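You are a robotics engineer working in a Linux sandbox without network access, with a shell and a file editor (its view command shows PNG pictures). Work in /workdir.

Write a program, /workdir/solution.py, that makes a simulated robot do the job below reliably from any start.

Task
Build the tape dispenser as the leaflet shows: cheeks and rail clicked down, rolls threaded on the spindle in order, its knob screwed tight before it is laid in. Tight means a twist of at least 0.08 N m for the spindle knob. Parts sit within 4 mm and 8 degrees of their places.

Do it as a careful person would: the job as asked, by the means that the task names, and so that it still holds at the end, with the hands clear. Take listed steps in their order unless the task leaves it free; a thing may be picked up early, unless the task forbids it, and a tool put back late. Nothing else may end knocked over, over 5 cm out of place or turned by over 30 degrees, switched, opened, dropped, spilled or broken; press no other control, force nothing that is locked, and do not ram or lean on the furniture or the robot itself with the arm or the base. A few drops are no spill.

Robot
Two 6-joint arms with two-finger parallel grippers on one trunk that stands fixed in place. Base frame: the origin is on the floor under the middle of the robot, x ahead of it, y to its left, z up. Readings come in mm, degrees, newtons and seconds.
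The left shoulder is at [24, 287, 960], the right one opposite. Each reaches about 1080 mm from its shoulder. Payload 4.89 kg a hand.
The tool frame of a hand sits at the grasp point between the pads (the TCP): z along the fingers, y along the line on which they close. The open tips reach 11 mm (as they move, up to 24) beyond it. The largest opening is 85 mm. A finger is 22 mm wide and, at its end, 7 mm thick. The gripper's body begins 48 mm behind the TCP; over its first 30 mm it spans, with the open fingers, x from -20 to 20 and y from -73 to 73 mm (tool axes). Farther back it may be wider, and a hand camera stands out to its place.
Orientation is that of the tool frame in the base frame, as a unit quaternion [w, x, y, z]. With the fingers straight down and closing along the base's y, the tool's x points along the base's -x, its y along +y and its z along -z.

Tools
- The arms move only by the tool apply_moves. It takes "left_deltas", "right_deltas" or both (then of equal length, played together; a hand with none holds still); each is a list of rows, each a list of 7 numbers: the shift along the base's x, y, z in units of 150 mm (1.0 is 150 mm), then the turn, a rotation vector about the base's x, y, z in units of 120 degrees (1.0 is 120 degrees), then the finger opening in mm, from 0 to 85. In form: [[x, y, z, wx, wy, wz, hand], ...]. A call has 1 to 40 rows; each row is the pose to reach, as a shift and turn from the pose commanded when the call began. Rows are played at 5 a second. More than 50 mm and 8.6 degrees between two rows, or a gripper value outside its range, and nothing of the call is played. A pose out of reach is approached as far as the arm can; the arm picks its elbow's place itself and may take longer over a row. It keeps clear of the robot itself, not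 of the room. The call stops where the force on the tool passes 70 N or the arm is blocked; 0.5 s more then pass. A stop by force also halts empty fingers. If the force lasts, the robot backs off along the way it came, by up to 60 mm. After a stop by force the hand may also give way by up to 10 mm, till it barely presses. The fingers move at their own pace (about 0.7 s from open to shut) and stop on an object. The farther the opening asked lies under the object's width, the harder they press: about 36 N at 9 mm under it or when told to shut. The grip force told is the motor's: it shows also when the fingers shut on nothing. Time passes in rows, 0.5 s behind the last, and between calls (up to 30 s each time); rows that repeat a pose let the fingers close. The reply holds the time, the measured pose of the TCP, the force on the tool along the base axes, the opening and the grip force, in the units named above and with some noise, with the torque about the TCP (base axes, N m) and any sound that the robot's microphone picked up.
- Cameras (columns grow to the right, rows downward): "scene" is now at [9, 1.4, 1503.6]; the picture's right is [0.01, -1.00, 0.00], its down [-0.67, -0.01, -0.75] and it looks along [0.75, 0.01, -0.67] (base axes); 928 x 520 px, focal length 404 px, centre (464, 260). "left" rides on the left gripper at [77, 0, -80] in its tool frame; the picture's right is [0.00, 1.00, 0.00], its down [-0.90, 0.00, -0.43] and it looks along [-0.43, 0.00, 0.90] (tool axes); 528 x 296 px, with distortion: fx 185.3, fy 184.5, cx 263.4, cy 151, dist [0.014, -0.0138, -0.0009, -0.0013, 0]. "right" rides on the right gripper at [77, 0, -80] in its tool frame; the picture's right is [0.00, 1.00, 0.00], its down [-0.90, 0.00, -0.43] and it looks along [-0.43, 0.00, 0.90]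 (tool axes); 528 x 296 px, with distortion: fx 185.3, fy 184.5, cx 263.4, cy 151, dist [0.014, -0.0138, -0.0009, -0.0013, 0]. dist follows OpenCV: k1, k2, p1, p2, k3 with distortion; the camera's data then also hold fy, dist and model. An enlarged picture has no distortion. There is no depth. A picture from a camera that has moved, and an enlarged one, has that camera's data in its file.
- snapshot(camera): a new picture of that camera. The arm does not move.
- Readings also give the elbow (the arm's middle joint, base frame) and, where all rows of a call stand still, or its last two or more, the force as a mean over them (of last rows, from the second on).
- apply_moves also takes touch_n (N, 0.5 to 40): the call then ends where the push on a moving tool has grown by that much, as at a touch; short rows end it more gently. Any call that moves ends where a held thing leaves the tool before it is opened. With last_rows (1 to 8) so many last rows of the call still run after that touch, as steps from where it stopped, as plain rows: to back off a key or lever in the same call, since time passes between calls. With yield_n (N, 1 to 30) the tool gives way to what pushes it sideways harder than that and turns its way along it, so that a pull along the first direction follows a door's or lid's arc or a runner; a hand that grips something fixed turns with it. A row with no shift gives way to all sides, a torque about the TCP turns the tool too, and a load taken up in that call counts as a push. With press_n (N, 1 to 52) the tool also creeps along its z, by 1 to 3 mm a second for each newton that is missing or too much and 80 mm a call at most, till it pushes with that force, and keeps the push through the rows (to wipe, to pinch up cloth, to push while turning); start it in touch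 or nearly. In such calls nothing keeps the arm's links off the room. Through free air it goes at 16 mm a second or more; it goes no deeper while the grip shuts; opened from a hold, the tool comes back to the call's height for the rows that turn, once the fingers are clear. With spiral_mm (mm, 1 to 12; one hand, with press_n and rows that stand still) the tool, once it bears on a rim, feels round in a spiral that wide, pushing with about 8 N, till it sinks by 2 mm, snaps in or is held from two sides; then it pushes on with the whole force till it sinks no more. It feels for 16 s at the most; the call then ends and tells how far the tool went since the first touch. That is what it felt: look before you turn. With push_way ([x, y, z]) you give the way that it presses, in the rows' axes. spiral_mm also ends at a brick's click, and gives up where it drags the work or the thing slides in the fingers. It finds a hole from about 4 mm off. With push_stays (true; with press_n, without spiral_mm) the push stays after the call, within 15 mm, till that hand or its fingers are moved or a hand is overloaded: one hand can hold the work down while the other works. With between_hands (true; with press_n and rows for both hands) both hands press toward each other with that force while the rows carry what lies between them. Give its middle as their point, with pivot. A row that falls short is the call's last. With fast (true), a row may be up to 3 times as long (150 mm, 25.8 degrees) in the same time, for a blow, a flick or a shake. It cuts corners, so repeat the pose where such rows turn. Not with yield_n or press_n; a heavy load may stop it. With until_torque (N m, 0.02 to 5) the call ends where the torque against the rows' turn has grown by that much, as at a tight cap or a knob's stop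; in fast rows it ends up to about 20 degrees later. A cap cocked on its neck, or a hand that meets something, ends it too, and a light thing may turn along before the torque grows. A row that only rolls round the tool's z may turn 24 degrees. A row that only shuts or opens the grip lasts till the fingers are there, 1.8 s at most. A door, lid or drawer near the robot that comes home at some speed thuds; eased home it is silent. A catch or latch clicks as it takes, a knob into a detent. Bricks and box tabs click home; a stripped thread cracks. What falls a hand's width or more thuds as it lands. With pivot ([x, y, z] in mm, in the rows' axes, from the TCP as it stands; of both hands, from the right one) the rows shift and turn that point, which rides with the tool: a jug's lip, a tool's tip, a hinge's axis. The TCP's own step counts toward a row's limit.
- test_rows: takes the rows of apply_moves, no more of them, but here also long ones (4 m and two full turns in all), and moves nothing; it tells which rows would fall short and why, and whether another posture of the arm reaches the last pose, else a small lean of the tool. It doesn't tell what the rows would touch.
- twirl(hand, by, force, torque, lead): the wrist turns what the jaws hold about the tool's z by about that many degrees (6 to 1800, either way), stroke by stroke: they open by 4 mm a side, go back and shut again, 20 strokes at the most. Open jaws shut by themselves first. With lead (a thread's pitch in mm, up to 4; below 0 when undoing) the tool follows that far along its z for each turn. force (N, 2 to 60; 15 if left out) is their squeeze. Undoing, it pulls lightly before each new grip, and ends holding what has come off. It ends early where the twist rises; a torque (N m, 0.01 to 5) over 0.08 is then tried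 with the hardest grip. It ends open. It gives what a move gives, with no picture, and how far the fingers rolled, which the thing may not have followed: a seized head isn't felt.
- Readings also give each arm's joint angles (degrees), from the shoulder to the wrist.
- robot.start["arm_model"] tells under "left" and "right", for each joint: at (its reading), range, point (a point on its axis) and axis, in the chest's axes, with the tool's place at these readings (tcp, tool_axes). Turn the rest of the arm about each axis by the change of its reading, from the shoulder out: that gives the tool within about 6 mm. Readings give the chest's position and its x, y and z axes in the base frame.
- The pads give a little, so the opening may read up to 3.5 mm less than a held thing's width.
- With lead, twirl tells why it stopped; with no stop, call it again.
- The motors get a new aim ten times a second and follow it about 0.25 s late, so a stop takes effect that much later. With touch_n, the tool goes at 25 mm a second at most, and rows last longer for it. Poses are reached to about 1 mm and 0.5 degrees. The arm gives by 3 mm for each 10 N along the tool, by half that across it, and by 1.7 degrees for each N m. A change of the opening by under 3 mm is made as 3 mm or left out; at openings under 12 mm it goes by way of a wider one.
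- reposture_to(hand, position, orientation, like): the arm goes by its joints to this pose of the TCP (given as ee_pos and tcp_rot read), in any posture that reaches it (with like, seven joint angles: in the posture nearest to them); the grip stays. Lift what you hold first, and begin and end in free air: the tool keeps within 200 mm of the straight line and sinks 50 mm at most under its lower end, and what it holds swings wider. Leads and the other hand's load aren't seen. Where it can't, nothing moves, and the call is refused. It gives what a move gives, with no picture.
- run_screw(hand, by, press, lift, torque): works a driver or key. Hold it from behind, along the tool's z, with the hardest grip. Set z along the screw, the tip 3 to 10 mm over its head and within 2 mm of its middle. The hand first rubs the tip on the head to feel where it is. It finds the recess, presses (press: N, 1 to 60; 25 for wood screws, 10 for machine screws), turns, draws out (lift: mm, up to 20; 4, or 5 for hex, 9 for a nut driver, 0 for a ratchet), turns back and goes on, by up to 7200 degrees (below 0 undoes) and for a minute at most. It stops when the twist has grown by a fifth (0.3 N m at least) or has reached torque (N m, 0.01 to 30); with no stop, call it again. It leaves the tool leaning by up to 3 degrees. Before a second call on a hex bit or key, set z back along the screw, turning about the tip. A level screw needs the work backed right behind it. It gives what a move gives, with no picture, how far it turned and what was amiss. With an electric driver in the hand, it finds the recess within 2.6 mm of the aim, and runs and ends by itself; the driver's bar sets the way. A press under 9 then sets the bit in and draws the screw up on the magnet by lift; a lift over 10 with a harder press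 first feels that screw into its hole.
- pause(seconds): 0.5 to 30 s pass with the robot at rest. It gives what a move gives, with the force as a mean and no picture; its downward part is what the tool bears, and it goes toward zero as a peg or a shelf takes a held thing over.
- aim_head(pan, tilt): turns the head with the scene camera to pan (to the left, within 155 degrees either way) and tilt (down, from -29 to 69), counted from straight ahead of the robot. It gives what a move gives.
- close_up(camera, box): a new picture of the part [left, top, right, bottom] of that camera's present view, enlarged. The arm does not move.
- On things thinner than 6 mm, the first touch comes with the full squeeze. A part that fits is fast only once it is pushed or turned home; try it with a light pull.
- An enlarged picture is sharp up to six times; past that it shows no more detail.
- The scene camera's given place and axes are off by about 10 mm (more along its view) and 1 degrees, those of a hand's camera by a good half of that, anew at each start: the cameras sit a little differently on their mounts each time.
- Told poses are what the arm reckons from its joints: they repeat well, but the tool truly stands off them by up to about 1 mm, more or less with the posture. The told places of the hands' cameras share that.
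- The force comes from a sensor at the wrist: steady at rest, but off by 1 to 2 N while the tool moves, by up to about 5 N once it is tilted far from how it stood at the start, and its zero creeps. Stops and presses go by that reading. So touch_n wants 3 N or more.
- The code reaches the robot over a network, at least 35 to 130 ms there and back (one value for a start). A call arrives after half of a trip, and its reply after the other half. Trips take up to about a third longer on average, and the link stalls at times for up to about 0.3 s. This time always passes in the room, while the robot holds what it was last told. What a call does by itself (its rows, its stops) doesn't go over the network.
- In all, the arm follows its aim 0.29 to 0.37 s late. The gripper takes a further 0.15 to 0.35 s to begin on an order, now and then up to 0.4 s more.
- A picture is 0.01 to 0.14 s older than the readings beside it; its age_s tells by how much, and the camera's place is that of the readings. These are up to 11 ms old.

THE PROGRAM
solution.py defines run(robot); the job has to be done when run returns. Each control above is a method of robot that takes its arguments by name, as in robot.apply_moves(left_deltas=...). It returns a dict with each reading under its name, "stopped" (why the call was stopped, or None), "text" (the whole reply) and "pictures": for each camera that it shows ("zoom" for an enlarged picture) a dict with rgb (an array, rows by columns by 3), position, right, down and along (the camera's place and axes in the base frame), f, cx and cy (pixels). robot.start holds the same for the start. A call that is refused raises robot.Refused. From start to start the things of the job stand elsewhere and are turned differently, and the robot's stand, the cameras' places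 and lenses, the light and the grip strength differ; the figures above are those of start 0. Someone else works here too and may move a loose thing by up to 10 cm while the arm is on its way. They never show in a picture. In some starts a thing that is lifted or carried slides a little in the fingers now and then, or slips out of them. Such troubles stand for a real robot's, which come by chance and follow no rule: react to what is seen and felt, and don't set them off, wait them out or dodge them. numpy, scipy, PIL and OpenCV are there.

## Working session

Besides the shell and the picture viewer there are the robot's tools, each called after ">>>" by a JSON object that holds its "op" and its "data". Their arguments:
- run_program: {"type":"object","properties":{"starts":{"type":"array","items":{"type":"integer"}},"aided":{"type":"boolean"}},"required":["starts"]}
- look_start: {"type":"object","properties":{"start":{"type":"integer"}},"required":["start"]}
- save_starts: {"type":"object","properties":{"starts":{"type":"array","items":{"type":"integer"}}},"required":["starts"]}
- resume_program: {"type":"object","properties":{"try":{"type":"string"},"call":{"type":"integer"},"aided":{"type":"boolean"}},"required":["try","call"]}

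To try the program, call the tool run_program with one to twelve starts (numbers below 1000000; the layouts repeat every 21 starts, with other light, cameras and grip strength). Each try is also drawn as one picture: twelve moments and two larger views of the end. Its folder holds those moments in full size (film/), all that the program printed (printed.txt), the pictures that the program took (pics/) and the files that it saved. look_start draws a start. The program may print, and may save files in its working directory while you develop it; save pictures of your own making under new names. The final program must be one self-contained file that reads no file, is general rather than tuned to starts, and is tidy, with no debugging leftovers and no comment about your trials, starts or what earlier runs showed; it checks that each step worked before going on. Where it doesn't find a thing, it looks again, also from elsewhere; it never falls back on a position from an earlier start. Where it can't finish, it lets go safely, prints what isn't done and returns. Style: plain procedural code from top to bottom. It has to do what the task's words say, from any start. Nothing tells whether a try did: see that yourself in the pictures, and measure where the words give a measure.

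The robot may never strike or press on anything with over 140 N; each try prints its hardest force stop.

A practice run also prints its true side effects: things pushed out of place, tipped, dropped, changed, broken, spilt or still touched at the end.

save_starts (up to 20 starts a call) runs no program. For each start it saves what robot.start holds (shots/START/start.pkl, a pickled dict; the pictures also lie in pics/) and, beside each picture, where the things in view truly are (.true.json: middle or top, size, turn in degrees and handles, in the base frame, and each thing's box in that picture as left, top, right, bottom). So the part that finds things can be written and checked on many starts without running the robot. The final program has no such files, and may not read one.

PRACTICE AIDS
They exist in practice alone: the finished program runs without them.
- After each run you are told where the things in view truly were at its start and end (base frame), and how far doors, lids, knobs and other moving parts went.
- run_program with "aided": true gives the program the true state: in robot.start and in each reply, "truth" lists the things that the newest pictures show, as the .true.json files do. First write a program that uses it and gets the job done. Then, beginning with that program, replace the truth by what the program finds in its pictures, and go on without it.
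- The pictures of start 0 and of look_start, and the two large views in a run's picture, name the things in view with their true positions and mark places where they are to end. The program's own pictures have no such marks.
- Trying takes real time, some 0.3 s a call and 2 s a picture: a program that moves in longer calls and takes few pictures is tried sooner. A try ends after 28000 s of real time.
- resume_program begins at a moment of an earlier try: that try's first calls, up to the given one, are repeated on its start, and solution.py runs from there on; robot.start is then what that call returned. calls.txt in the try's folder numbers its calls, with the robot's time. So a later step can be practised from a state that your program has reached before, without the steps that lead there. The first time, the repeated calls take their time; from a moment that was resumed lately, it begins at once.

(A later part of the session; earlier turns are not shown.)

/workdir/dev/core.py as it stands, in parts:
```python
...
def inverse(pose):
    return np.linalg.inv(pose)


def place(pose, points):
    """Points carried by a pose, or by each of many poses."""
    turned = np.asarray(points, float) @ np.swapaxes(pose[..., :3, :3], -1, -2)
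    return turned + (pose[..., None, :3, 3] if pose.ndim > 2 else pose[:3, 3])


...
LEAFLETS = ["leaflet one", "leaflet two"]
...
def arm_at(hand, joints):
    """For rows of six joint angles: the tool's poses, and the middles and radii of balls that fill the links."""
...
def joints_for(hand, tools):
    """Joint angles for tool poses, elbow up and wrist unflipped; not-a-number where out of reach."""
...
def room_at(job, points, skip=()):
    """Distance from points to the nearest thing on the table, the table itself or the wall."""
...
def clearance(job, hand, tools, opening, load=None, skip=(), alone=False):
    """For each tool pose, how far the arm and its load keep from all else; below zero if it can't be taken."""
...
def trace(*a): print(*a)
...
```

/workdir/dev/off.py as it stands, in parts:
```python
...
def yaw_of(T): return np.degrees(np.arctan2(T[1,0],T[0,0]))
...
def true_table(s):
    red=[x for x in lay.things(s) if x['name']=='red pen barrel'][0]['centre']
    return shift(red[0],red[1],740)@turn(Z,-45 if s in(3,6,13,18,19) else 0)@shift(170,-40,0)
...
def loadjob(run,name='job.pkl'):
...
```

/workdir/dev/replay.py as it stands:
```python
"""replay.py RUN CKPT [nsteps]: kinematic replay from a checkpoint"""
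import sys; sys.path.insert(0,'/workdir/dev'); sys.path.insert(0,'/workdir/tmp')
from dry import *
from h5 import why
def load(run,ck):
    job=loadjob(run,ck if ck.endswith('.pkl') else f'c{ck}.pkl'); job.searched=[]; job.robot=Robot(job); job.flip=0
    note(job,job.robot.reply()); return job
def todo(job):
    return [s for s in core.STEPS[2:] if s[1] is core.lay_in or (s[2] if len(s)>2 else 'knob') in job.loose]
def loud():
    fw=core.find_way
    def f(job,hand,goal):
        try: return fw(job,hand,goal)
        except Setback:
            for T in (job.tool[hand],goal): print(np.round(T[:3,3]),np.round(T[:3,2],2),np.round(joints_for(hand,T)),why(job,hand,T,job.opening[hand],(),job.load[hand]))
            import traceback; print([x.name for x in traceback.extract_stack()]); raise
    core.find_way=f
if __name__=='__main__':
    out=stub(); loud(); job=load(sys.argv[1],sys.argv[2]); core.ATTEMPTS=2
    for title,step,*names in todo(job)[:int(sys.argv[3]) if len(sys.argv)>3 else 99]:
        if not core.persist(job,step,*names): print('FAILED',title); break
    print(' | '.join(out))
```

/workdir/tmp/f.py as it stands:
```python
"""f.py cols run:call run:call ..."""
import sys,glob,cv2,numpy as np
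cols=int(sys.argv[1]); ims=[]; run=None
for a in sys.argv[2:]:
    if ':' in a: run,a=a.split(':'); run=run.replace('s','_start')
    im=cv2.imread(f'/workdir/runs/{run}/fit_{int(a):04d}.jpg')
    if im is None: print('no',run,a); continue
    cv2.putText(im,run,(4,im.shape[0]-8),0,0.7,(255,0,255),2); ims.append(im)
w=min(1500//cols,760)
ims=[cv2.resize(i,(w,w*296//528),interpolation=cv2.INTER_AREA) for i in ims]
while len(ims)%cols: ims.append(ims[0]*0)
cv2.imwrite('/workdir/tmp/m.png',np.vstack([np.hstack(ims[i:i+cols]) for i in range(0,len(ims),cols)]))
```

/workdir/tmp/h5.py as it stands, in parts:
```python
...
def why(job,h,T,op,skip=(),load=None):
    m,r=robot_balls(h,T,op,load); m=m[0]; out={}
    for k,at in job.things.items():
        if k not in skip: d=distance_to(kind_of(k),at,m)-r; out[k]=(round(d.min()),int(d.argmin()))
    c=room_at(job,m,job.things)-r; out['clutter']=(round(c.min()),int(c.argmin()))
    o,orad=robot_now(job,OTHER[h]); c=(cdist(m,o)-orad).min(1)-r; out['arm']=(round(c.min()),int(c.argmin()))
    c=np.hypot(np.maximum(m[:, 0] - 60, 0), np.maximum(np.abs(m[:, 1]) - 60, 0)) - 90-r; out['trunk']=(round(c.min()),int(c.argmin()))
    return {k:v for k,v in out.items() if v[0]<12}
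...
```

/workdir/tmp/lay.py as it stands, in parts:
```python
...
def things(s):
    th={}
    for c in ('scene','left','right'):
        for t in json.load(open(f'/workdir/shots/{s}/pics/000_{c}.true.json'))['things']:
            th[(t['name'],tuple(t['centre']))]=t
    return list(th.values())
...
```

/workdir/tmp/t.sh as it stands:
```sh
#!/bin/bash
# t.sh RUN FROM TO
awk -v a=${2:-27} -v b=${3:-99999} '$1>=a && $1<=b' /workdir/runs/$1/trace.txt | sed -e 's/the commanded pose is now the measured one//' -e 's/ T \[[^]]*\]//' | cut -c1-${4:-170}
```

>>> {"op": "run_program", "data": {"starts": [1,0,2,17,12,13]}}

```text
start 1: the program ran to its end; ended at 992 s after 349 calls; force stops 0; side effects: none; picture: runs/032_start1/film.png
truly, at the start (base frame, mm): dispenser base middle [803.0, -88.0, 755.0], turned -177.0 degrees; tape spindle middle [669.0, 133.0, 809.0], turned 91.0 degrees; pink tape roll middle [1075.0, -371.0, 747.0], turned 62.0 degrees; orange tape roll middle [722.0, 12.0, 747.0], turned 148.0 degrees; yellow tape roll middle [913.0, -206.0, 747.0], turned 4.0 degrees; green tape roll middle [748.0, -208.0, 747.0], turned -80.0 degrees; teal tape roll middle [838.0, -247.0, 747.0], turned -91.0 degrees; purple tape roll middle [745.0, -295.0, 747.0], turned -4.0 degrees; dispenser cheek middle [815.0, 131.0, 747.0], turned 132.0 degrees; dispenser cheek middle [922.0, 21.0, 747.0], turned -141.0 degrees; tape rail middle [735.0, 133.0, 747.0], turned 100.0 degrees; spindle knob middle [797.0, 51.0, 756.0], turned 112.0 degrees; green ink cartridge middle [705.0, 250.0, 775.0], turned -180.0 degrees; red pen barrel middle [755.0, 250.0, 805.0], turned 180.0 degrees; red ink cartridge middle [705.0, 300.0, 775.0],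 turned -180.0 degrees; blue pen barrel middle [755.0, 300.0, 805.0], turned 180.0 degrees
truly, at the end (base frame, mm): dispenser base middle [801.0, -89.0, 755.0], turned -177.0 degrees; tape spindle middle [814.0, -98.0, 797.0], turned 93.0 degrees; pink tape roll middle [842.0, -96.0, 796.0], turned 93.0 degrees; orange tape roll middle [827.0, -97.0, 796.0], turned -87.0 degrees; yellow tape roll middle [810.0, -98.0, 796.0], turned 93.0 degrees; green tape roll middle [795.0, -99.0, 796.0], turned -87.0 degrees; teal tape roll middle [779.0, -100.0, 796.0], turned 94.0 degrees; purple tape roll middle [764.0, -101.0, 796.0], turned 93.0 degrees; dispenser cheek middle [861.0, -96.0, 787.0], turned 4.0 degrees; dispenser cheek middle [743.0, -102.0, 787.0], turned 3.0 degrees; tape rail middle [800.0, -56.0, 773.0], turned -177.0 degrees; spindle knob middle [740.0, -102.0, 797.0], turned -87.0 degrees; blue ink cartridge middle [705.0, 350.0, 775.0], turned -180.0 degrees; red ink cartridge middle [705.0, 300.0, 775.0], turned -180.0 degrees
Setback: the right arm was stopped: stopped in row 7 (right hand): the held thing left the tool; the commanded pose is now the measured one.
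Setback: the fingers closed to 41 mm at the roll purple.
The tape dispenser is built.

start 0: the program ran to its end; ended at 1184 s after 450 calls; force stops 0; side effects: none; picture: runs/032_start0/film.png
truly, at the start (base frame, mm): dispenser base middle [968.0, 4.0, 755.0], turned -85.0 degrees; tape spindle middle [859.0, 18.0, 809.0], turned -135.0 degrees; pink tape roll middle [912.0, -177.0, 747.0], turned 11.0 degrees; orange tape roll middle [845.0, -69.0, 747.0], turned -108.0 degrees; yellow tape roll middle [940.0, -280.0, 747.0], turned 46.0 degrees; green tape roll middle [759.0, -73.0, 747.0], turned 88.0 degrees; teal tape roll middle [731.0, -243.0, 747.0], turned 18.0 degrees; purple tape roll middle [773.0, -157.0, 747.0], turned -5.0 degrees; dispenser cheek middle [823.0, 139.0, 747.0], turned 111.0 degrees; dispenser cheek middle [770.0, 38.0, 747.0], turned -143.0 degrees; tape rail middle [966.0, 326.0, 747.0], turned 169.0 degrees; spindle knob middle [730.0, 123.0, 756.0], turned -52.0 degrees; green ink cartridge middle [755.0, 350.0, 775.0], turned -180.0 degrees; red pen barrel middle [805.0, 350.0, 805.0], turned 180.0 degrees; red ink cartridge middle [755.0, 400.0, 775.0], turned -180.0 degrees; blue pen barrel middle [805.0, 400.0, 805.0], turned 180.0 degrees
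truly, at the end (base frame, mm): dispenser base middle [927.0, 4.0, 755.0], turned -86.0 degrees; tape spindle middle [977.0, 161.0, 761.0], turned -120.0 degrees; pink tape roll middle [952.0, 176.0, 762.0], turned 60.0 degrees; orange tape roll middle [965.0, 168.0, 761.0], turned -120.0 degrees; yellow tape roll middle [978.0, 161.0, 762.0], turned 60.0 degrees; green tape roll middle [993.0, 152.0, 762.0], turned 60.0 degrees; teal tape roll middle [738.0, -88.0, 747.0], turned 61.0 degrees; purple tape roll middle [773.0, -157.0, 747.0], turned -5.0 degrees; dispenser cheek middle [941.0, -54.0, 787.0], turned 95.0 degrees; dispenser cheek middle [932.0, 63.0, 787.0], turned 95.0 degrees; tape rail middle [894.0, 1.0, 773.0], turned -86.0 degrees; spindle knob middle [730.0, 123.0, 756.0], turned -52.0 degrees
Setback: the spindle is not where it was.
Setback: there is no way to handle the roll teal.
Setback: there is no way to handle the roll teal.
Setback: there is no way to handle the roll teal.
Setback: there is no way to handle the roll teal.
Not done: thread roll teal on, thread roll purple on, screw the knob tight, lay the spindle in.

start 2: the program ran to its end; ended at 240 s after 88 calls; force stops 0; side effects: none; picture: runs/032_start2/film.png
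truly, at the start (base frame, mm): dispenser base middle [845.0, -63.0, 755.0], turned 82.0 degrees; tape spindle middle [746.0, -85.0, 809.0], turned 82.0 degrees; pink tape roll middle [1002.0, -243.0, 747.0], turned 35.0 degrees; orange tape roll middle [735.0, 34.0, 747.0], turned -97.0 degrees; yellow tape roll middle [854.0, -236.0, 747.0], turned 73.0 degrees; green tape roll middle [686.0, 137.0, 747.0], turned 39.0 degrees; teal tape roll middle [750.0, -229.0, 747.0], turned 14.0 degrees; purple tape roll middle [672.0, -213.0, 747.0], turned -109.0 degrees; dispenser cheek middle [1044.0, 264.0, 747.0], turned 72.0 degrees; dispenser cheek middle [733.0, 256.0, 747.0], turned -1.0 degrees; tape rail middle [868.0, 183.0, 747.0], turned 109.0 degrees; spindle knob middle [744.0, -157.0, 756.0], turned 40.0 degrees; green ink cartridge middle [705.0, 350.0, 775.0], turned 180.0 degrees; red pen barrel middle [755.0, 350.0, 805.0], turned 180.0 degrees; red ink cartridge middle [705.0, 400.0, 775.0], turned 180.0 degrees; blue pen barrel middle [755.0, 400.0, 805.0], turned 180.0 degrees
truly, at the end (base frame, mm): dispenser base middle [845.0, -63.0, 755.0], turned 82.0 degrees; tape spindle middle [746.0, -85.0, 809.0], turned 82.0 degrees; pink tape roll middle [1002.0, -243.0, 747.0], turned 35.0 degrees; orange tape roll middle [735.0, 34.0, 747.0], turned -97.0 degrees; yellow tape roll middle [854.0, -236.0, 747.0], turned 73.0 degrees; green tape roll middle [686.0, 137.0, 747.0], turned 39.0 degrees; teal tape roll middle [750.0, -229.0, 747.0], turned 14.0 degrees; purple tape roll middle [672.0, -213.0, 747.0], turned -109.0 degrees; dispenser cheek middle [1044.0, 264.0, 747.0], turned 72.0 degrees; dispenser cheek middle [843.0, -3.0, 787.0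], turned -98.0 degrees; tape rail middle [868.0, 183.0, 747.0], turned 109.0 degrees; spindle knob middle [744.0, -157.0, 756.0], turned 40.0 degrees; green ink cartridge middle [705.0, 350.0, 775.0], turned 180.0 degrees
Setback: there is no way to handle the cheek two.
Setback: there is no way to handle the cheek two.
Setback: there is no way to handle the cheek two.
Setback: there is no way to handle the cheek two.
Setback: there is no way to handle the cheek two.
Not done: click cheek two down, click rail down, thread roll pink on, thread roll orange on, thread roll yellow on, thread roll green on, thread roll teal on, thread roll purple on, screw the knob tight, lay the spindle in.

start 17: the program ran to its end; ended at 1058 s after 371 calls; force stops 0; side effects: none; picture: runs/032_start17/film.png
truly, at the start (base frame, mm): dispenser base middle [950.0, -40.0, 755.0], turned -90.0 degrees; tape spindle middle [720.0, 10.0, 809.0], turned 49.0 degrees; pink tape roll middle [742.0, -67.0, 747.0], turned -150.0 degrees; orange tape roll middle [828.0, -170.0, 747.0], turned 134.0 degrees; yellow tape roll middle [955.0, -291.0, 747.0], turned -109.0 degrees; green tape roll middle [866.0, -67.0, 747.0], turned -85.0 degrees; teal tape roll middle [841.0, -285.0, 747.0], turned 69.0 degrees; purple tape roll middle [729.0, -253.0, 747.0], turned -87.0 degrees; dispenser cheek middle [904.0, 107.0, 747.0], turned 126.0 degrees; dispenser cheek middle [925.0, 216.0, 747.0], turned 73.0 degrees; tape rail middle [763.0, 130.0, 747.0], turned 74.0 degrees; spindle knob middle [802.0, 18.0, 756.0], turned 25.0 degrees; green ink cartridge middle [755.0, 300.0, 775.0], turned 180.0 degrees; red pen barrel middle [805.0, 300.0, 805.0], turned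 180.0 degrees; red ink cartridge middle [755.0, 350.0, 775.0], turned 180.0 degrees; blue pen barrel middle [805.0, 350.0, 805.0], turned 180.0 degrees
truly, at the end (base frame, mm): dispenser base middle [915.0, -19.0, 755.0], turned -90.0 degrees; tape spindle middle [925.0, -8.0, 797.0], turned 179.0 degrees; pink tape roll middle [926.0, 20.0, 796.0], turned -1.0 degrees; orange tape roll middle [925.0, 5.0, 796.0], turned -1.0 degrees; yellow tape roll middle [925.0, -12.0, 796.0], turned 179.0 degrees; green tape roll middle [925.0, -27.0, 796.0], turned 178.0 degrees; teal tape roll middle [925.0, -43.0, 796.0], turned 180.0 degrees; purple tape roll middle [925.0, -58.0, 796.0], turned 179.0 degrees; dispenser cheek middle [926.0, 40.0, 787.0], turned 90.0 degrees; dispenser cheek middle [925.0, -78.0, 787.0], turned 89.0 degrees; tape rail middle [882.0, -19.0, 773.0], turned 90.0 degrees; spindle knob middle [925.0, -82.0, 797.0], turned 179.0 degrees
The tape dispenser is built.

start 12: the program ran to its end; ended at 1201 s after 403 calls; force stops 0; side effects: none; picture: runs/032_start12/film.png
truly, at the start (base frame, mm): dispenser base middle [900.0, 60.0, 755.0], turned -90.0 degrees; tape spindle middle [793.0, 36.0, 809.0], turned 77.0 degrees; pink tape roll middle [825.0, -189.0, 747.0], turned 172.0 degrees; orange tape roll middle [788.0, 114.0, 747.0], turned -163.0 degrees; yellow tape roll middle [1071.0, -214.0, 747.0], turned -162.0 degrees; green tape roll middle [696.0, -143.0, 747.0], turned -128.0 degrees; teal tape roll middle [676.0, 52.0, 747.0], turned -20.0 degrees; purple tape roll middle [902.0, -119.0, 747.0], turned -9.0 degrees; dispenser cheek middle [798.0, -54.0, 747.0], turned 150.0 degrees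; dispenser cheek middle [689.0, 305.0, 747.0], turned -58.0 degrees; tape rail middle [882.0, 228.0, 747.0], turned 8.0 degrees; spindle knob middle [759.0, 189.0, 756.0], turned 170.0 degrees; blue pen barrel middle [755.0, 450.0, 805.0], turned 180.0 degrees; red pen barrel middle [755.0, 400.0, 805.0], turned 180.0 degrees; green pen barrel middle [755.0, 500.0, 805.0], turned 180.0 degrees; red ink cartridge middle [705.0, 450.0, 775.0], turned 180.0 degrees
truly, at the end (base frame, mm): dispenser base middle [901.0, 59.0, 755.0], turned -90.0 degrees; tape spindle middle [912.0, 69.0, 797.0], turned -1.0 degrees; pink tape roll middle [912.0, 98.0, 796.0], turned -1.0 degrees; orange tape roll middle [912.0, 83.0, 796.0], turned 0.0 degrees; yellow tape roll middle [912.0, 65.0, 796.0], turned 0.0 degrees; green tape roll middle [911.0, 50.0, 796.0], turned 179.0 degrees; teal tape roll middle [911.0, 35.0, 796.0], turned 180.0 degrees; purple tape roll middle [911.0, 20.0, 796.0], turned 179.0 degrees; dispenser cheek middle [910.0, 0.0, 787.0], turned 90.0 degrees; dispenser cheek middle [911.0, 118.0, 787.0], turned -90.0 degrees; tape rail middle [868.0, 60.0, 773.0], turned -90.0 degrees; spindle knob middle [911.0, -4.0, 797.0], turned 1.0 degrees
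Setback: the spindle does not go into its place.
Setback: the spindle is not where it was.
The tape dispenser is built.

start 13: the program ran to its end; ended at 808 s after 358 calls; force stops 0; side effects: none; picture: runs/032_start13/film.png
truly, at the start (base frame, mm): dispenser base middle [636.0, 66.0, 755.0], turned 46.0 degrees; tape spindle middle [450.0, 129.0, 809.0], turned 138.0 degrees; pink tape roll middle [517.0, -110.0, 747.0], turned -50.0 degrees; orange tape roll middle [366.0, -72.0, 747.0], turned 88.0 degrees; yellow tape roll middle [408.0, -140.0, 747.0], turned 48.0 degrees; green tape roll middle [320.0, -13.0, 747.0], turned -156.0 degrees; teal tape roll middle [536.0, -228.0, 747.0], turned 60.0 degrees; purple tape roll middle [788.0, 173.0, 747.0], turned -16.0 degrees; dispenser cheek middle [470.0, 37.0, 747.0], turned -145.0 degrees; dispenser cheek middle [571.0, 223.0, 747.0], turned 127.0 degrees; tape rail middle [670.0, 236.0, 747.0], turned 45.0 degrees; spindle knob middle [441.0, -42.0, 756.0], turned -135.0 degrees; red pen barrel middle [781.0, 350.0, 805.0], turned 135.0 degrees; leaflet middle [768.0, -97.0, 873.0], turned -135.0 degrees; blue pen barrel middle [817.0, 385.0, 805.0], turned 135.0 degrees; green ink cartridge middle [746.0, 385.0, 775.0], turned 135.0 degrees
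truly, at the end (base frame, mm): dispenser base middle [636.0, 66.0, 755.0], turned 46.0 degrees; tape spindle middle [449.0, 129.0, 809.0], turned 138.0 degrees; pink tape roll middle [449.0, 129.0, 780.0], turned -79.0 degrees; orange tape roll middle [449.0, 129.0, 795.0], turned 90.0 degrees; yellow tape roll middle [449.0, 129.0, 810.0], turned 50.0 degrees; green tape roll middle [449.0, 129.0, 825.0], turned -171.0 degrees; teal tape roll middle [450.0, 128.0, 840.0], turned 0.0 degrees; purple tape roll middle [788.0, 173.0, 747.0], turned -16.0 degrees; dispenser cheek middle [588.0, 31.0, 787.0], turned -134.0 degrees; dispenser cheek middle [670.0, 115.0, 787.0], turned 46.0 degrees; tape rail middle [660.0, 43.0, 773.0], turned 46.0 degrees; spindle knob middle [441.0, -42.0, 756.0], turned -135.0 degrees
Setback: the right arm was stopped: stopped in row 22 (right hand): the arm was blocked (forearm on something outside); the commanded pose is now the measured one.
Setback: the right arm was stopped: stopped in row 13 (right hand): the arm was blocked (forearm on something outside); the commanded pose is now the measured one.
Setback: the right arm was stopped: stopped in row 15 (right hand): the arm was blocked; the commanded pose is now the measured one.
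Setback: the right arm was stopped: stopped in row 9 (right hand): the arm was blocked (hand on something outside); the commanded pose is now the measured one.
Setback: the right arm was stopped: stopped in row 8 (right hand): the arm was blocked; the commanded pose is now the measured one.
Setback: there is no way to handle the roll purple.
Setback: there is no way to handle the roll purple.
Setback: there is no way to handle the roll purple.
Setback: there is no way to handle the roll purple.
Setback: there is no way to handle the roll purple.
Not done: thread roll purple on, screw the knob tight, lay the spindle in.
```

```bash
cd /workdir; cat > tmp/s.sh <<'E'
#!/bin/bash
# s.sh RUN [before] [after]: the trace round setbacks
grep -v " again \| candidate " /workdir/runs/$1/trace.txt | sed -e 's/the commanded pose.*</</' -e 's/ T \[[^]]*\]//' -e 's/the force on the tool changed by as much as was asked/touch/' | grep -B${2:-6} -A${3:-3} "Setback\|BUG" | cut -c1-190
E
chmod +x tmp/s.sh; tmp/s.sh 032_start0 22 4; grep "move aside\|drag\|=====" runs/032_start0/trace.txt
```

```text
254 touch True 63.3
257 in hand roll yellow 0.66 42.4 [ 1.   0.2 -1.   0.1]
258 look spindle [0.1 0.1] 0.54
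261 touch True 0.3
263 ===== thread roll yellow on robot time 651.3 cpu 112
267 roll green left 0 0.98
269 look roll green [ 0.1 -1.2] 0.57
271 look roll green [ 0.1 -1. ] 0.5
275 in hand roll green 0.69 43.5 [ 0.3  0.2 -1.3 -0.3]
276 look spindle [-1.5 -1.4] 0.43
279 touch True 0.2
281 ===== thread roll green on robot time 691.7 cpu 116
285 roll teal left 38 0.9
287 look roll teal [-0.6  1.5] 0.51
289 look roll teal [-0.   0.3] 0.41
293 in hand roll teal 0.51 44.0 [-0.2  0.6 -0.3  0. ]
294 look spindle [  5.7 -13.7] 0.17
297 touch True 22.2
300 in hand roll teal 0.41 42.4 [-1.5  0.3 -0.   0.4]
301 look spindle [-6.2 15.8] 0.53
304 touch False -6.8
307 in hand roll teal 0.41 42.4 [-0.   0.2  0.5  0.4]
308 Setback the spindle is not where it was < thread_roll bring_down hover_over look_again find_in
312 in hand roll teal 0.4 42.4 [-0.1  0.   0.3  0.3]
314 touch True 12.0
326 found spindle [918. 195. 762.] 0.46
326 gone roll teal
326 found roll teal [733. -52. 740.] 0.43
326 move aside roll teal right 15 [737.  -9. 740.] [0. 0. 1.]
329 look roll teal [1. 0.] 0.42
331 look roll teal [-0.1 -0.5] 0.45
335 in hand roll teal 0.61 44.0 [ 0.4 -0.  -0.7 -0.2]
337 touch True 0.4
340 move aside roll teal left -15 [797.  32. 740.] [0. 0. 1.]
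343 look roll teal [-0.1 -1.4] 0.5
345 look roll teal [ 0.2 -1.5] 0.46
349 in hand roll teal 0.66 44.0 [ 0.7  0.  -0.8 -0.2]
351 touch True 0.5
354 Setback there is no way to handle the roll teal < thread_roll arrange
358 move aside roll teal right -21 [797. -48. 740.] [0. 0. 1.]
361 look roll teal [0.8 1.8] 0.52
363 look roll teal [1.1 0.6] 0.45
367 in hand roll teal 0.68 42.4 [ 0.6 -0.1 -0.7 -0.4]
369 touch True 0.2
372 move aside roll teal left -28 [737. -89. 740.] [0. 0. 1.]
375 look roll teal [-0.5 -1.3] 0.58
377 look roll teal [ 1.2 -1. ] 0.42
381 in hand roll teal 0.66 42.4 [ 0.6  0.1 -1.1 -0.2]
383 touch True 0.5
386 Setback there is no way to handle the roll teal < thread_roll arrange
390 move aside roll teal right -7 [737.  -9. 740.] [0. 0. 1.]
393 look roll teal [-1.1  1.2] 0.43
395 look roll teal [-0.  -0.5] 0.44
399 in hand roll teal 0.62 44.0 [ 0.1 -0.  -0.6 -0.3]
401 touch True 0.1
404 move aside roll teal right -15 [737. -89. 740.] [0. 0. 1.]
406 look roll teal [1.2 0.7] 0.49
408 look roll teal [0.4 0.2] 0.46
412 in hand roll teal 0.65 42.4 [-0.2 -0.6 -1.  -0.2]
414 touch True 1.0
417 Setback there is no way to handle the roll teal < thread_roll arrange
421 move aside roll teal right -28 [797. -48. 740.] [0. 0. 1.]
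424 look roll teal [-0.9 -0.2] 0.49
426 look roll teal [ 0.4 -0.5] 0.42
430 in hand roll teal 0.7 42.4 [-0.2  0.8 -0.7 -0.2]
432 touch True 0.8
435 move aside roll teal left 0 [737. -89. 740.] [0. 0. 1.]
438 look roll teal [-0.5 -1.7] 0.47
440 look roll teal [ 0.5 -0.7] 0.44
444 in hand roll teal 0.65 44.0 [ 0.4  0.2 -0.4 -0.2]
446 touch True 0.5
449 Setback there is no way to handle the roll teal < thread_roll arrange
450 ===== end robot time 1184.0 cpu 280
26 ===== find the parts robot time 100.6 cpu 73
29 move aside spindle left 15 [937. 212. 740.] [0. 0. 1.]
43 drag base right -30 65.8 [-42.  -0.]
54 ===== have the base within reach robot time 190.8 cpu 80
91 ===== click cheek one down robot time 271.9 cpu 85
129 ===== click cheek two down robot time 355.9 cpu 90
183 ===== click rail down robot time 479.2 cpu 97
187 move aside spindle left 15 [877. 212. 740.] [0. 0. 1.]
217 ===== thread roll pink on robot time 556.4 cpu 103
237 ===== thread roll orange on robot time 601.1 cpu 108
263 ===== thread roll yellow on robot time 651.3 cpu 112
281 ===== thread roll green on robot time 691.7 cpu 116
326 move aside roll teal right 15 [737.  -9. 740.] [0. 0. 1.]
340 move aside roll teal left -15 [797.  32. 740.] [0. 0. 1.]
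358 move aside roll teal right -21 [797. -48. 740.] [0. 0. 1.]
372 move aside roll teal left -28 [737. -89. 740.] [0. 0. 1.]
390 move aside roll teal right -7 [737.  -9. 740.] [0. 0. 1.]
404 move aside roll teal right -15 [737. -89. 740.] [0. 0. 1.]
421 move aside roll teal right -28 [797. -48. 740.] [0. 0. 1.]
435 move aside roll teal left 0 [737. -89. 740.] [0. 0. 1.]
450 ===== end robot time 1184.0 cpu 280
```

```bash
cd /workdir; tmp/s.sh 032_start13 4 3; echo; tmp/s.sh 032_start12 14 8;  echo; tmp/s.sh 032_start1 4 6
```

```text
86 touch True 0.7
89 cheek two left 0 0.89
92 look cheek two [ 1.2 -1.1] 0.57
94 look cheek two [ 0.1 -0.4] 0.6
98 Setback the right arm was stopped: stopped in row 22 (right hand): the arm was blocked (forearm on something outside); < mount set_on_pegs hand_over travel follow
102 in hand cheek two 0.64 54.0 [ 0.7 -0.2  0.3  0.3]
104 touch True 1.1
110 cheek two left 0 1.1
112 look cheek two [0.2 0.3] 0.63
114 look cheek two [-0.3 -0.3] 0.65
117 Setback the right arm was stopped: stopped in row 13 (right hand): the arm was blocked (forearm on something outside); < mount set_on_pegs hand_over travel follow
121 in hand cheek two 0.67 54.0 [ 0.4 -0.1 -0.2 -0.1]
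123 touch True 0.5
129 cheek two left 15 1.32
--
290 look spindle [ 0.2 -0. ] 0.46
293 touch True -0.2
295 ===== thread roll green on robot time 685.7 cpu 137
299 roll teal right 45 0.89
300 Setback the right arm was stopped: stopped in row 15 (right hand): the arm was blocked; < thread_roll take reach_for travel follow
302 Setback the right arm was stopped: stopped in row 9 (right hand): the arm was blocked (hand on something outside); < free_hands withdraw follow
304 Setback the right arm was stopped: stopped in row 8 (right hand): the arm was blocked; < free_hands withdraw follow
310 move aside roll teal right -15 [ 543. -104.  740.] [0. 0. 1.]
312 look roll teal [-0.6  3.4] 0.5
314 look roll teal [0.5 1.1] 0.45
--
331 in hand roll teal 0.53 42.5 [-0.  -0.3 -0.2  0.1]
332 look spindle [0.  0.3] 0.0
335 touch True 0.1
337 ===== thread roll teal on robot time 781.7 cpu 145
341 Setback there is no way to handle the roll purple < thread_roll arrange move_aside arrange
345 Setback there is no way to handle the roll purple < thread_roll arrange move_aside arrange
349 Setback there is no way to handle the roll purple < thread_roll arrange move_aside arrange
353 Setback there is no way to handle the roll purple < thread_roll arrange move_aside arrange
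357 Setback there is no way to handle the roll purple < thread_roll arrange move_aside arrange
358 ===== end robot time 807.5 cpu 156

315 ===== screw the knob tight robot time 904.0 cpu 131
320 cradle [[36.5, -142.6, 138.7], [-82.0, -142.6, 20.2]]
320 lay in right -45 0.51
322 look spindle [-0.3  0.8] 0.25
324 look spindle [0.3 0. ] 0.26
328 in hand spindle 0.52 43.2 [-0.8  0.3 -2.2  0.6]
329 look base [0.3 0.6] 0.45
332 touch True 32.1
335 in hand spindle 0.54 43.2 [-0.1  0.1 -0.4 -0.1]
336 look base [ 0.1 -0.8] 0.36
339 touch True 33.0
342 in hand spindle 0.56 43.2 [ 0.1  0.3 -0.8 -0.6]
343 look base [ 0.1 -0.2] 0.4
346 touch True 34.0
347 Setback the spindle does not go into its place < lay_in bring_down
351 in hand spindle 0.5 43.2 [ 1.5 -0.2  0.2 -0.1]
353 touch True 0.1
359 cradle [[36.5, -224.5, 40.4], [-82.0, -224.5, -78.1]]
359 lay in right 45 0.83
361 look spindle [-0.7  0.8] 0.4
363 Setback the spindle is not where it was < lay_in take reach_for look_again find_in
375 found spindle [686.  82. 738.] 0.3
375 cradle [[36.5, -225.0, 38.4], [-82.0, -225.0, -80.1]]
375 lay in right 30 0.64
377 look spindle [-0.  -1.8] 0.0
379 look spindle [ 0.4 -0.7] 0.0
383 in hand spindle 0.53 42.8 [ 2.7  0.3 -1.9 -1.1]
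384 look base [-0.5  2.7] 0.29
387 touch True 33.8

237 ===== thread roll teal on robot time 582.3 cpu 112
241 roll purple right 30 0.91
243 look roll purple [-1.8  1.3] 0.56
245 look roll purple [ 0.1 -0.4] 0.58
247 Setback the right arm was stopped: stopped in row 7 (right hand): the held thing left the tool; < thread_roll take glide follow
259 found roll purple [ 744. -295.  739.] 0.48
259 roll purple right -45 1.16
262 look roll purple [-1.8  3.9] 0.56
264 look roll purple [-3.6 16.3] 0.41
267 Setback the fingers closed to 41 mm at the roll purple < thread_roll take grip shut_on
273 gone roll purple
273 found roll purple [ 741. -297.  739.] 0.47
273 roll purple right 38 1.48
275 look roll purple [-1.9  1.2] 0.54
277 look roll purple [-0.1 -0.5] 0.5
281 in hand roll purple 0.5 43.1 [0.5 0.4 0.2 0. ]
```

```bash
cd /workdir; python tmp/f.py 4 032s0:294 301 308 250 032s1:262 264 032s12:328 329 336 343 361 363 377 379 384 032s13:332; tmp/t.sh 032_start12 384 999 | grep -v again; tmp/t.sh 032_start0 245 258
```

```text
384 look base [-0.5  2.7] 0.29
387 touch True 33.8
390 in hand spindle 0.5 42.8 [ 0.2  0.2 -0.3 -0.3]
391 look base [ 0.5 -2.2] 0.11
394 touch True 3.7
398 look base [-0.7  2.4] 0.31
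401 look spindle [0.9 0.1] 0.24
401 cradle [[-0.0, 1.9, 2.3], [-0.0, 1.5, 2.3]]
401 ===== lay the spindle in robot time 1193.1 cpu 297
403 ===== end robot time 1200.6 cpu 297
245 again roll yellow right 0.48 0.42
245 look roll yellow [0.9 5.8] 0.42
250 in hand roll yellow 0.63 42.4 [ 2.2 -0.5 -2.8 -0.4]
251 again spindle right 0.62 0.53
251 look spindle [-1.5  0. ] 0.53
254 touch True 63.3
257 in hand roll yellow 0.66 42.4 [ 1.   0.2 -1.   0.1]
258 again spindle right 0.62 0.54
258 look spindle [0.1 0.1] 0.54
```

View /workdir/tmp/m.png

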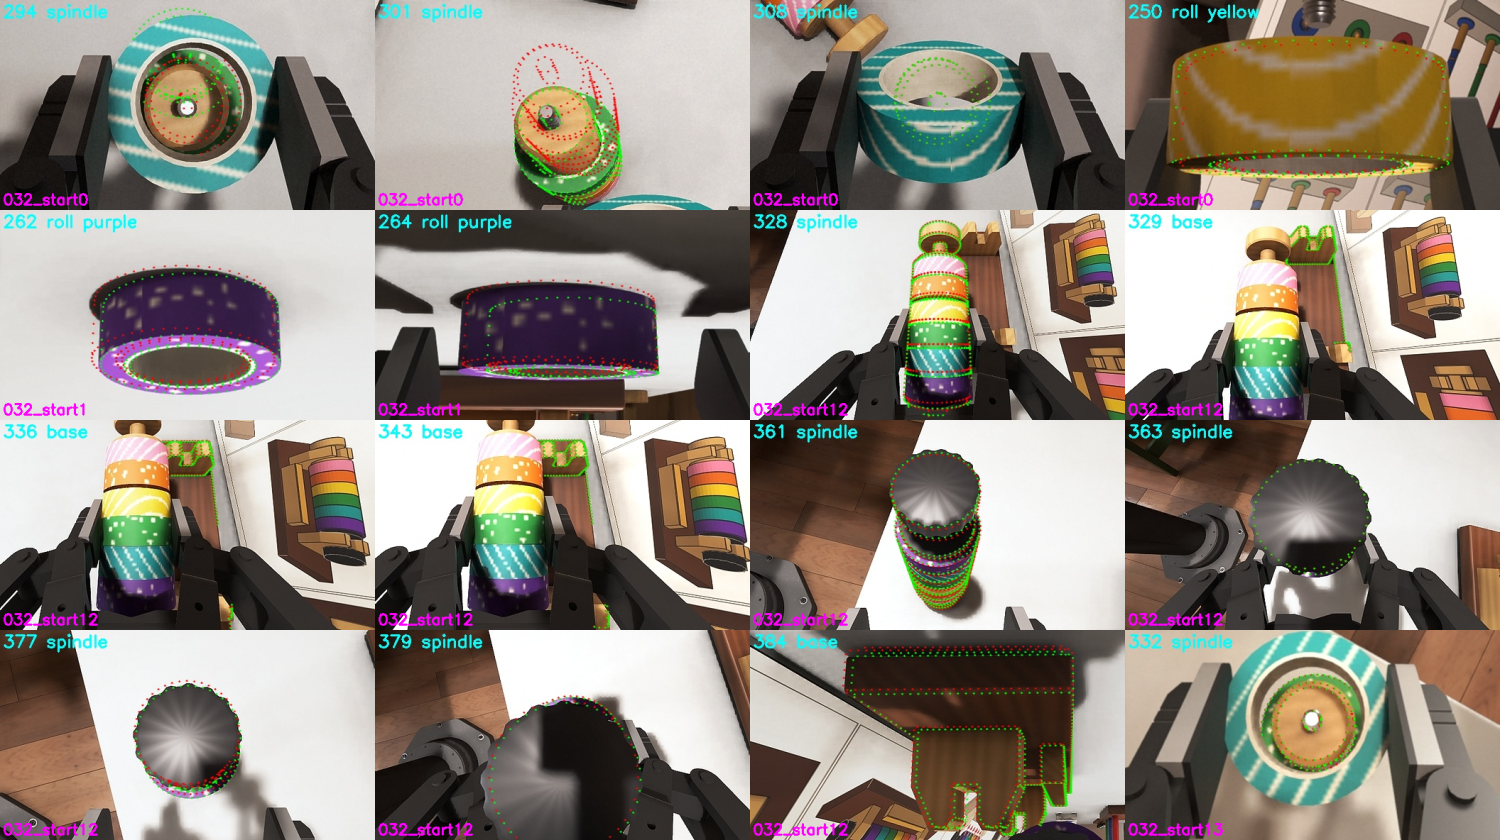

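```bash
cd /workdir; cat > tmp/a1.py <<'E'
import sys; sys.path.insert(0,'/workdir/dev')
from replay import *
np.set_printoptions(suppress=True,precision=1,linewidth=200)
run=sys.argv[1]; h=sys.argv[2]
for ck in sys.argv[3:]:
    job=loadjob(run,ck+'.pkl')
    print(ck,h, job.tool[h][:3,3], job.tool[h][:3,2], joints_for(h,job.tool[h]))
    T,m,r=arm_at(h,joints_for(h,job.tool[h]))
    tm=place(inverse(job.things['table']),m[0])
    print('  ',np.round(np.column_stack([m[0],tm[:,:2],room_at(job,m[0])-r])[[5,6,10,13,14,18,21,23]]).astype(int).tolist())
    print('  ',why(job,h,job.tool[h],job.opening[h],(),job.load[h]), clearance(job,h,job.tool[h],job.opening[h]))
print(job.things['table'][:3,3],yaw_of(job.things['table']), true_table(int(run.split('start')[1]))[:3,3])
print({n:np.round(place(inverse(job.things['table']),job.things[n][:3,3])) for n in LEAFLETS})
E
OMP_NUM_THREADS=1 python tmp/a1.py 032_start13 right s98 s117 s300 s302 s304; cat tmp/h5.py | head -30
```

```text
s98 right [475.3  20.8 958.7] [-0.6  0.8 -0.1] [[ 11.6  39.2  84.5  40.8  27.7 -20.4]]
   [[295, -231, 1289, -415, 226, 125], [322, -359, 1289, -487, 117, 146], [504, -322, 1165, -332, 14, 146], [641, -293, 1072, -215, -64, 146], [646, -315, 1072, -227, -82, 132], [616, -169, 1072, -145, 42, 90], [628, -167, 973, -135, 36, 43], [603, -136, 970, -131, 75, 67]]
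   {} [26.6]
s117 right [530.7 -40.3 933. ] [-0.6  0.6 -0.5] [[ 8.2 31.3 89.3 78.3 43.7 40.1]]
   [[259, -252, 1323, -456, 237, 125], [277, -382, 1323, -535, 132, 146], [468, -354, 1209, -380, 16, 146], [612, -334, 1124, -265, -71, 146], [615, -355, 1124, -278, -88, 132], [593, -208, 1124, -188, 31, 146], [667, -197, 1057, -129, -14, 58], [644, -171, 1036, -127, 20, 52]]
   {} [36.2]
s300 right [ 518.9 -291.1  883.3] [-0.1  0.6 -0.8] [[-17.2   9.8 123.6 118.5  58.9  44.4]]
   [[170, -310, 1379, -559, 259, 125], [131, -435, 1379, -675, 198, 146], [286, -483, 1225, -600, 54, 146], [403, -519, 1109, -543, -54, 146], [396, -540, 1109, -563, -64, 132], [441, -398, 1109, -431, 5, 146], [533, -426, 1084, -386, -80, 146], [531, -404, 1050, -372, -63, 146]]
   {} [100.7]
s302 right [ 505.8 -299.3  914.2] [-0.1  0.6 -0.8] [[-18.7   5.3 122.5 110.8  59.4  42.4]]
   [[141, -302, 1383, -574, 285, 125], [100, -426, 1383, -691, 227, 146], [267, -483, 1246, -613, 68, 146], [393, -525, 1143, -555, -51, 146], [386, -546, 1143, -575, -61, 132], [433, -405, 1143, -441, 5, 146], [524, -435, 1113, -399, -81, 146], [521, -413, 1081, -385, -63, 146]]
   {} [109.]
s304 right [ 496.3 -306.7  940.9] [-0.1  0.6 -0.8] [[-19.9   1.8 121.2 104.8  60.   40.9]]
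   [[120, -295, 1385, -584, 305, 125], [75, -418, 1385, -703, 250, 146], [252, -482, 1263, -624, 80, 146], [384, -530, 1171, -564, -48, 146], [377, -550, 1171, -584, -57, 132], [428, -410, 1171, -449, 6, 146], [517, -443, 1140, -409, -81, 146], [513, -420, 1107, -395, -62, 146]]
   {} [101.]
[748.1 -96.1 739.8] 45.13497163570083 [872.9 201.5 740. ]
{'leaflet one': array([-103., -254.,    0.]), 'leaflet two': array([218., 318.,   0.])}
import sys; sys.path.insert(0,'/workdir/dev')
from dry import *
def why(job,h,T,op,skip=(),load=None):
    m,r=robot_balls(h,T,op,load); m=m[0]; out={}
    for k,at in job.things.items():
        if k not in skip: d=distance_to(kind_of(k),at,m)-r; out[k]=(round(d.min()),int(d.argmin()))
    c=room_at(job,m,job.things)-r; out['clutter']=(round(c.min()),int(c.argmin()))
    o,orad=robot_now(job,OTHER[h]); c=(cdist(m,o)-orad).min(1)-r; out['arm']=(round(c.min()),int(c.argmin()))
    c=np.hypot(np.maximum(m[:, 0] - 60, 0), np.maximum(np.abs(m[:, 1]) - 60, 0)) - 90-r; out['trunk']=(round(c.min()),int(c.argmin()))
    return {k:v for k,v in out.items() if v[0]<12}
if __name__=='__main__':
  for s,n in ((2,'cheek one'),(8,'rail')):
    job=scene(s); job.setbacks=2; pose=job.things[n]; print(s,np.round(mid(n,pose)),round(yaw_of(pose)))
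    g=grasps_of(job,n,pose)
    for h in HANDS:
        r=rate_grasps(job,h,pose,g,30,(n,'table','base'))
        for i in np.argsort(-r)[:4]:
            if r[i]>-1.5: print(h,round(r[i],2),g[i].tilt,g[i].width,np.round(g[i].hold[:3,3]),round(joint_room(joints_for(h,pose@g[i].hold))[0]),why(job,h,pose@g[i].hold,g[i].width+18,(n,'table')))
  out=stub(); job=scene(4); job.flip=1
  import core
  fw=core.find_way
  def f(job,hand,goal):
    try: return fw(job,hand,goal)
    except Setback:
        for T in (job.tool[hand],goal): print(np.round(T[:3,3]),np.round(T[:3,2],2),np.round(joints_for(hand,T)),why(job,hand,T,job.opening[hand],(),job.load[hand]))
        import traceback; print([x.name for x in traceback.extract_stack()]); raise SystemExit
  core.find_way=f
  for t,step,*a in STEPS[:4]: step(job,*a); core.take_stock(job)
```

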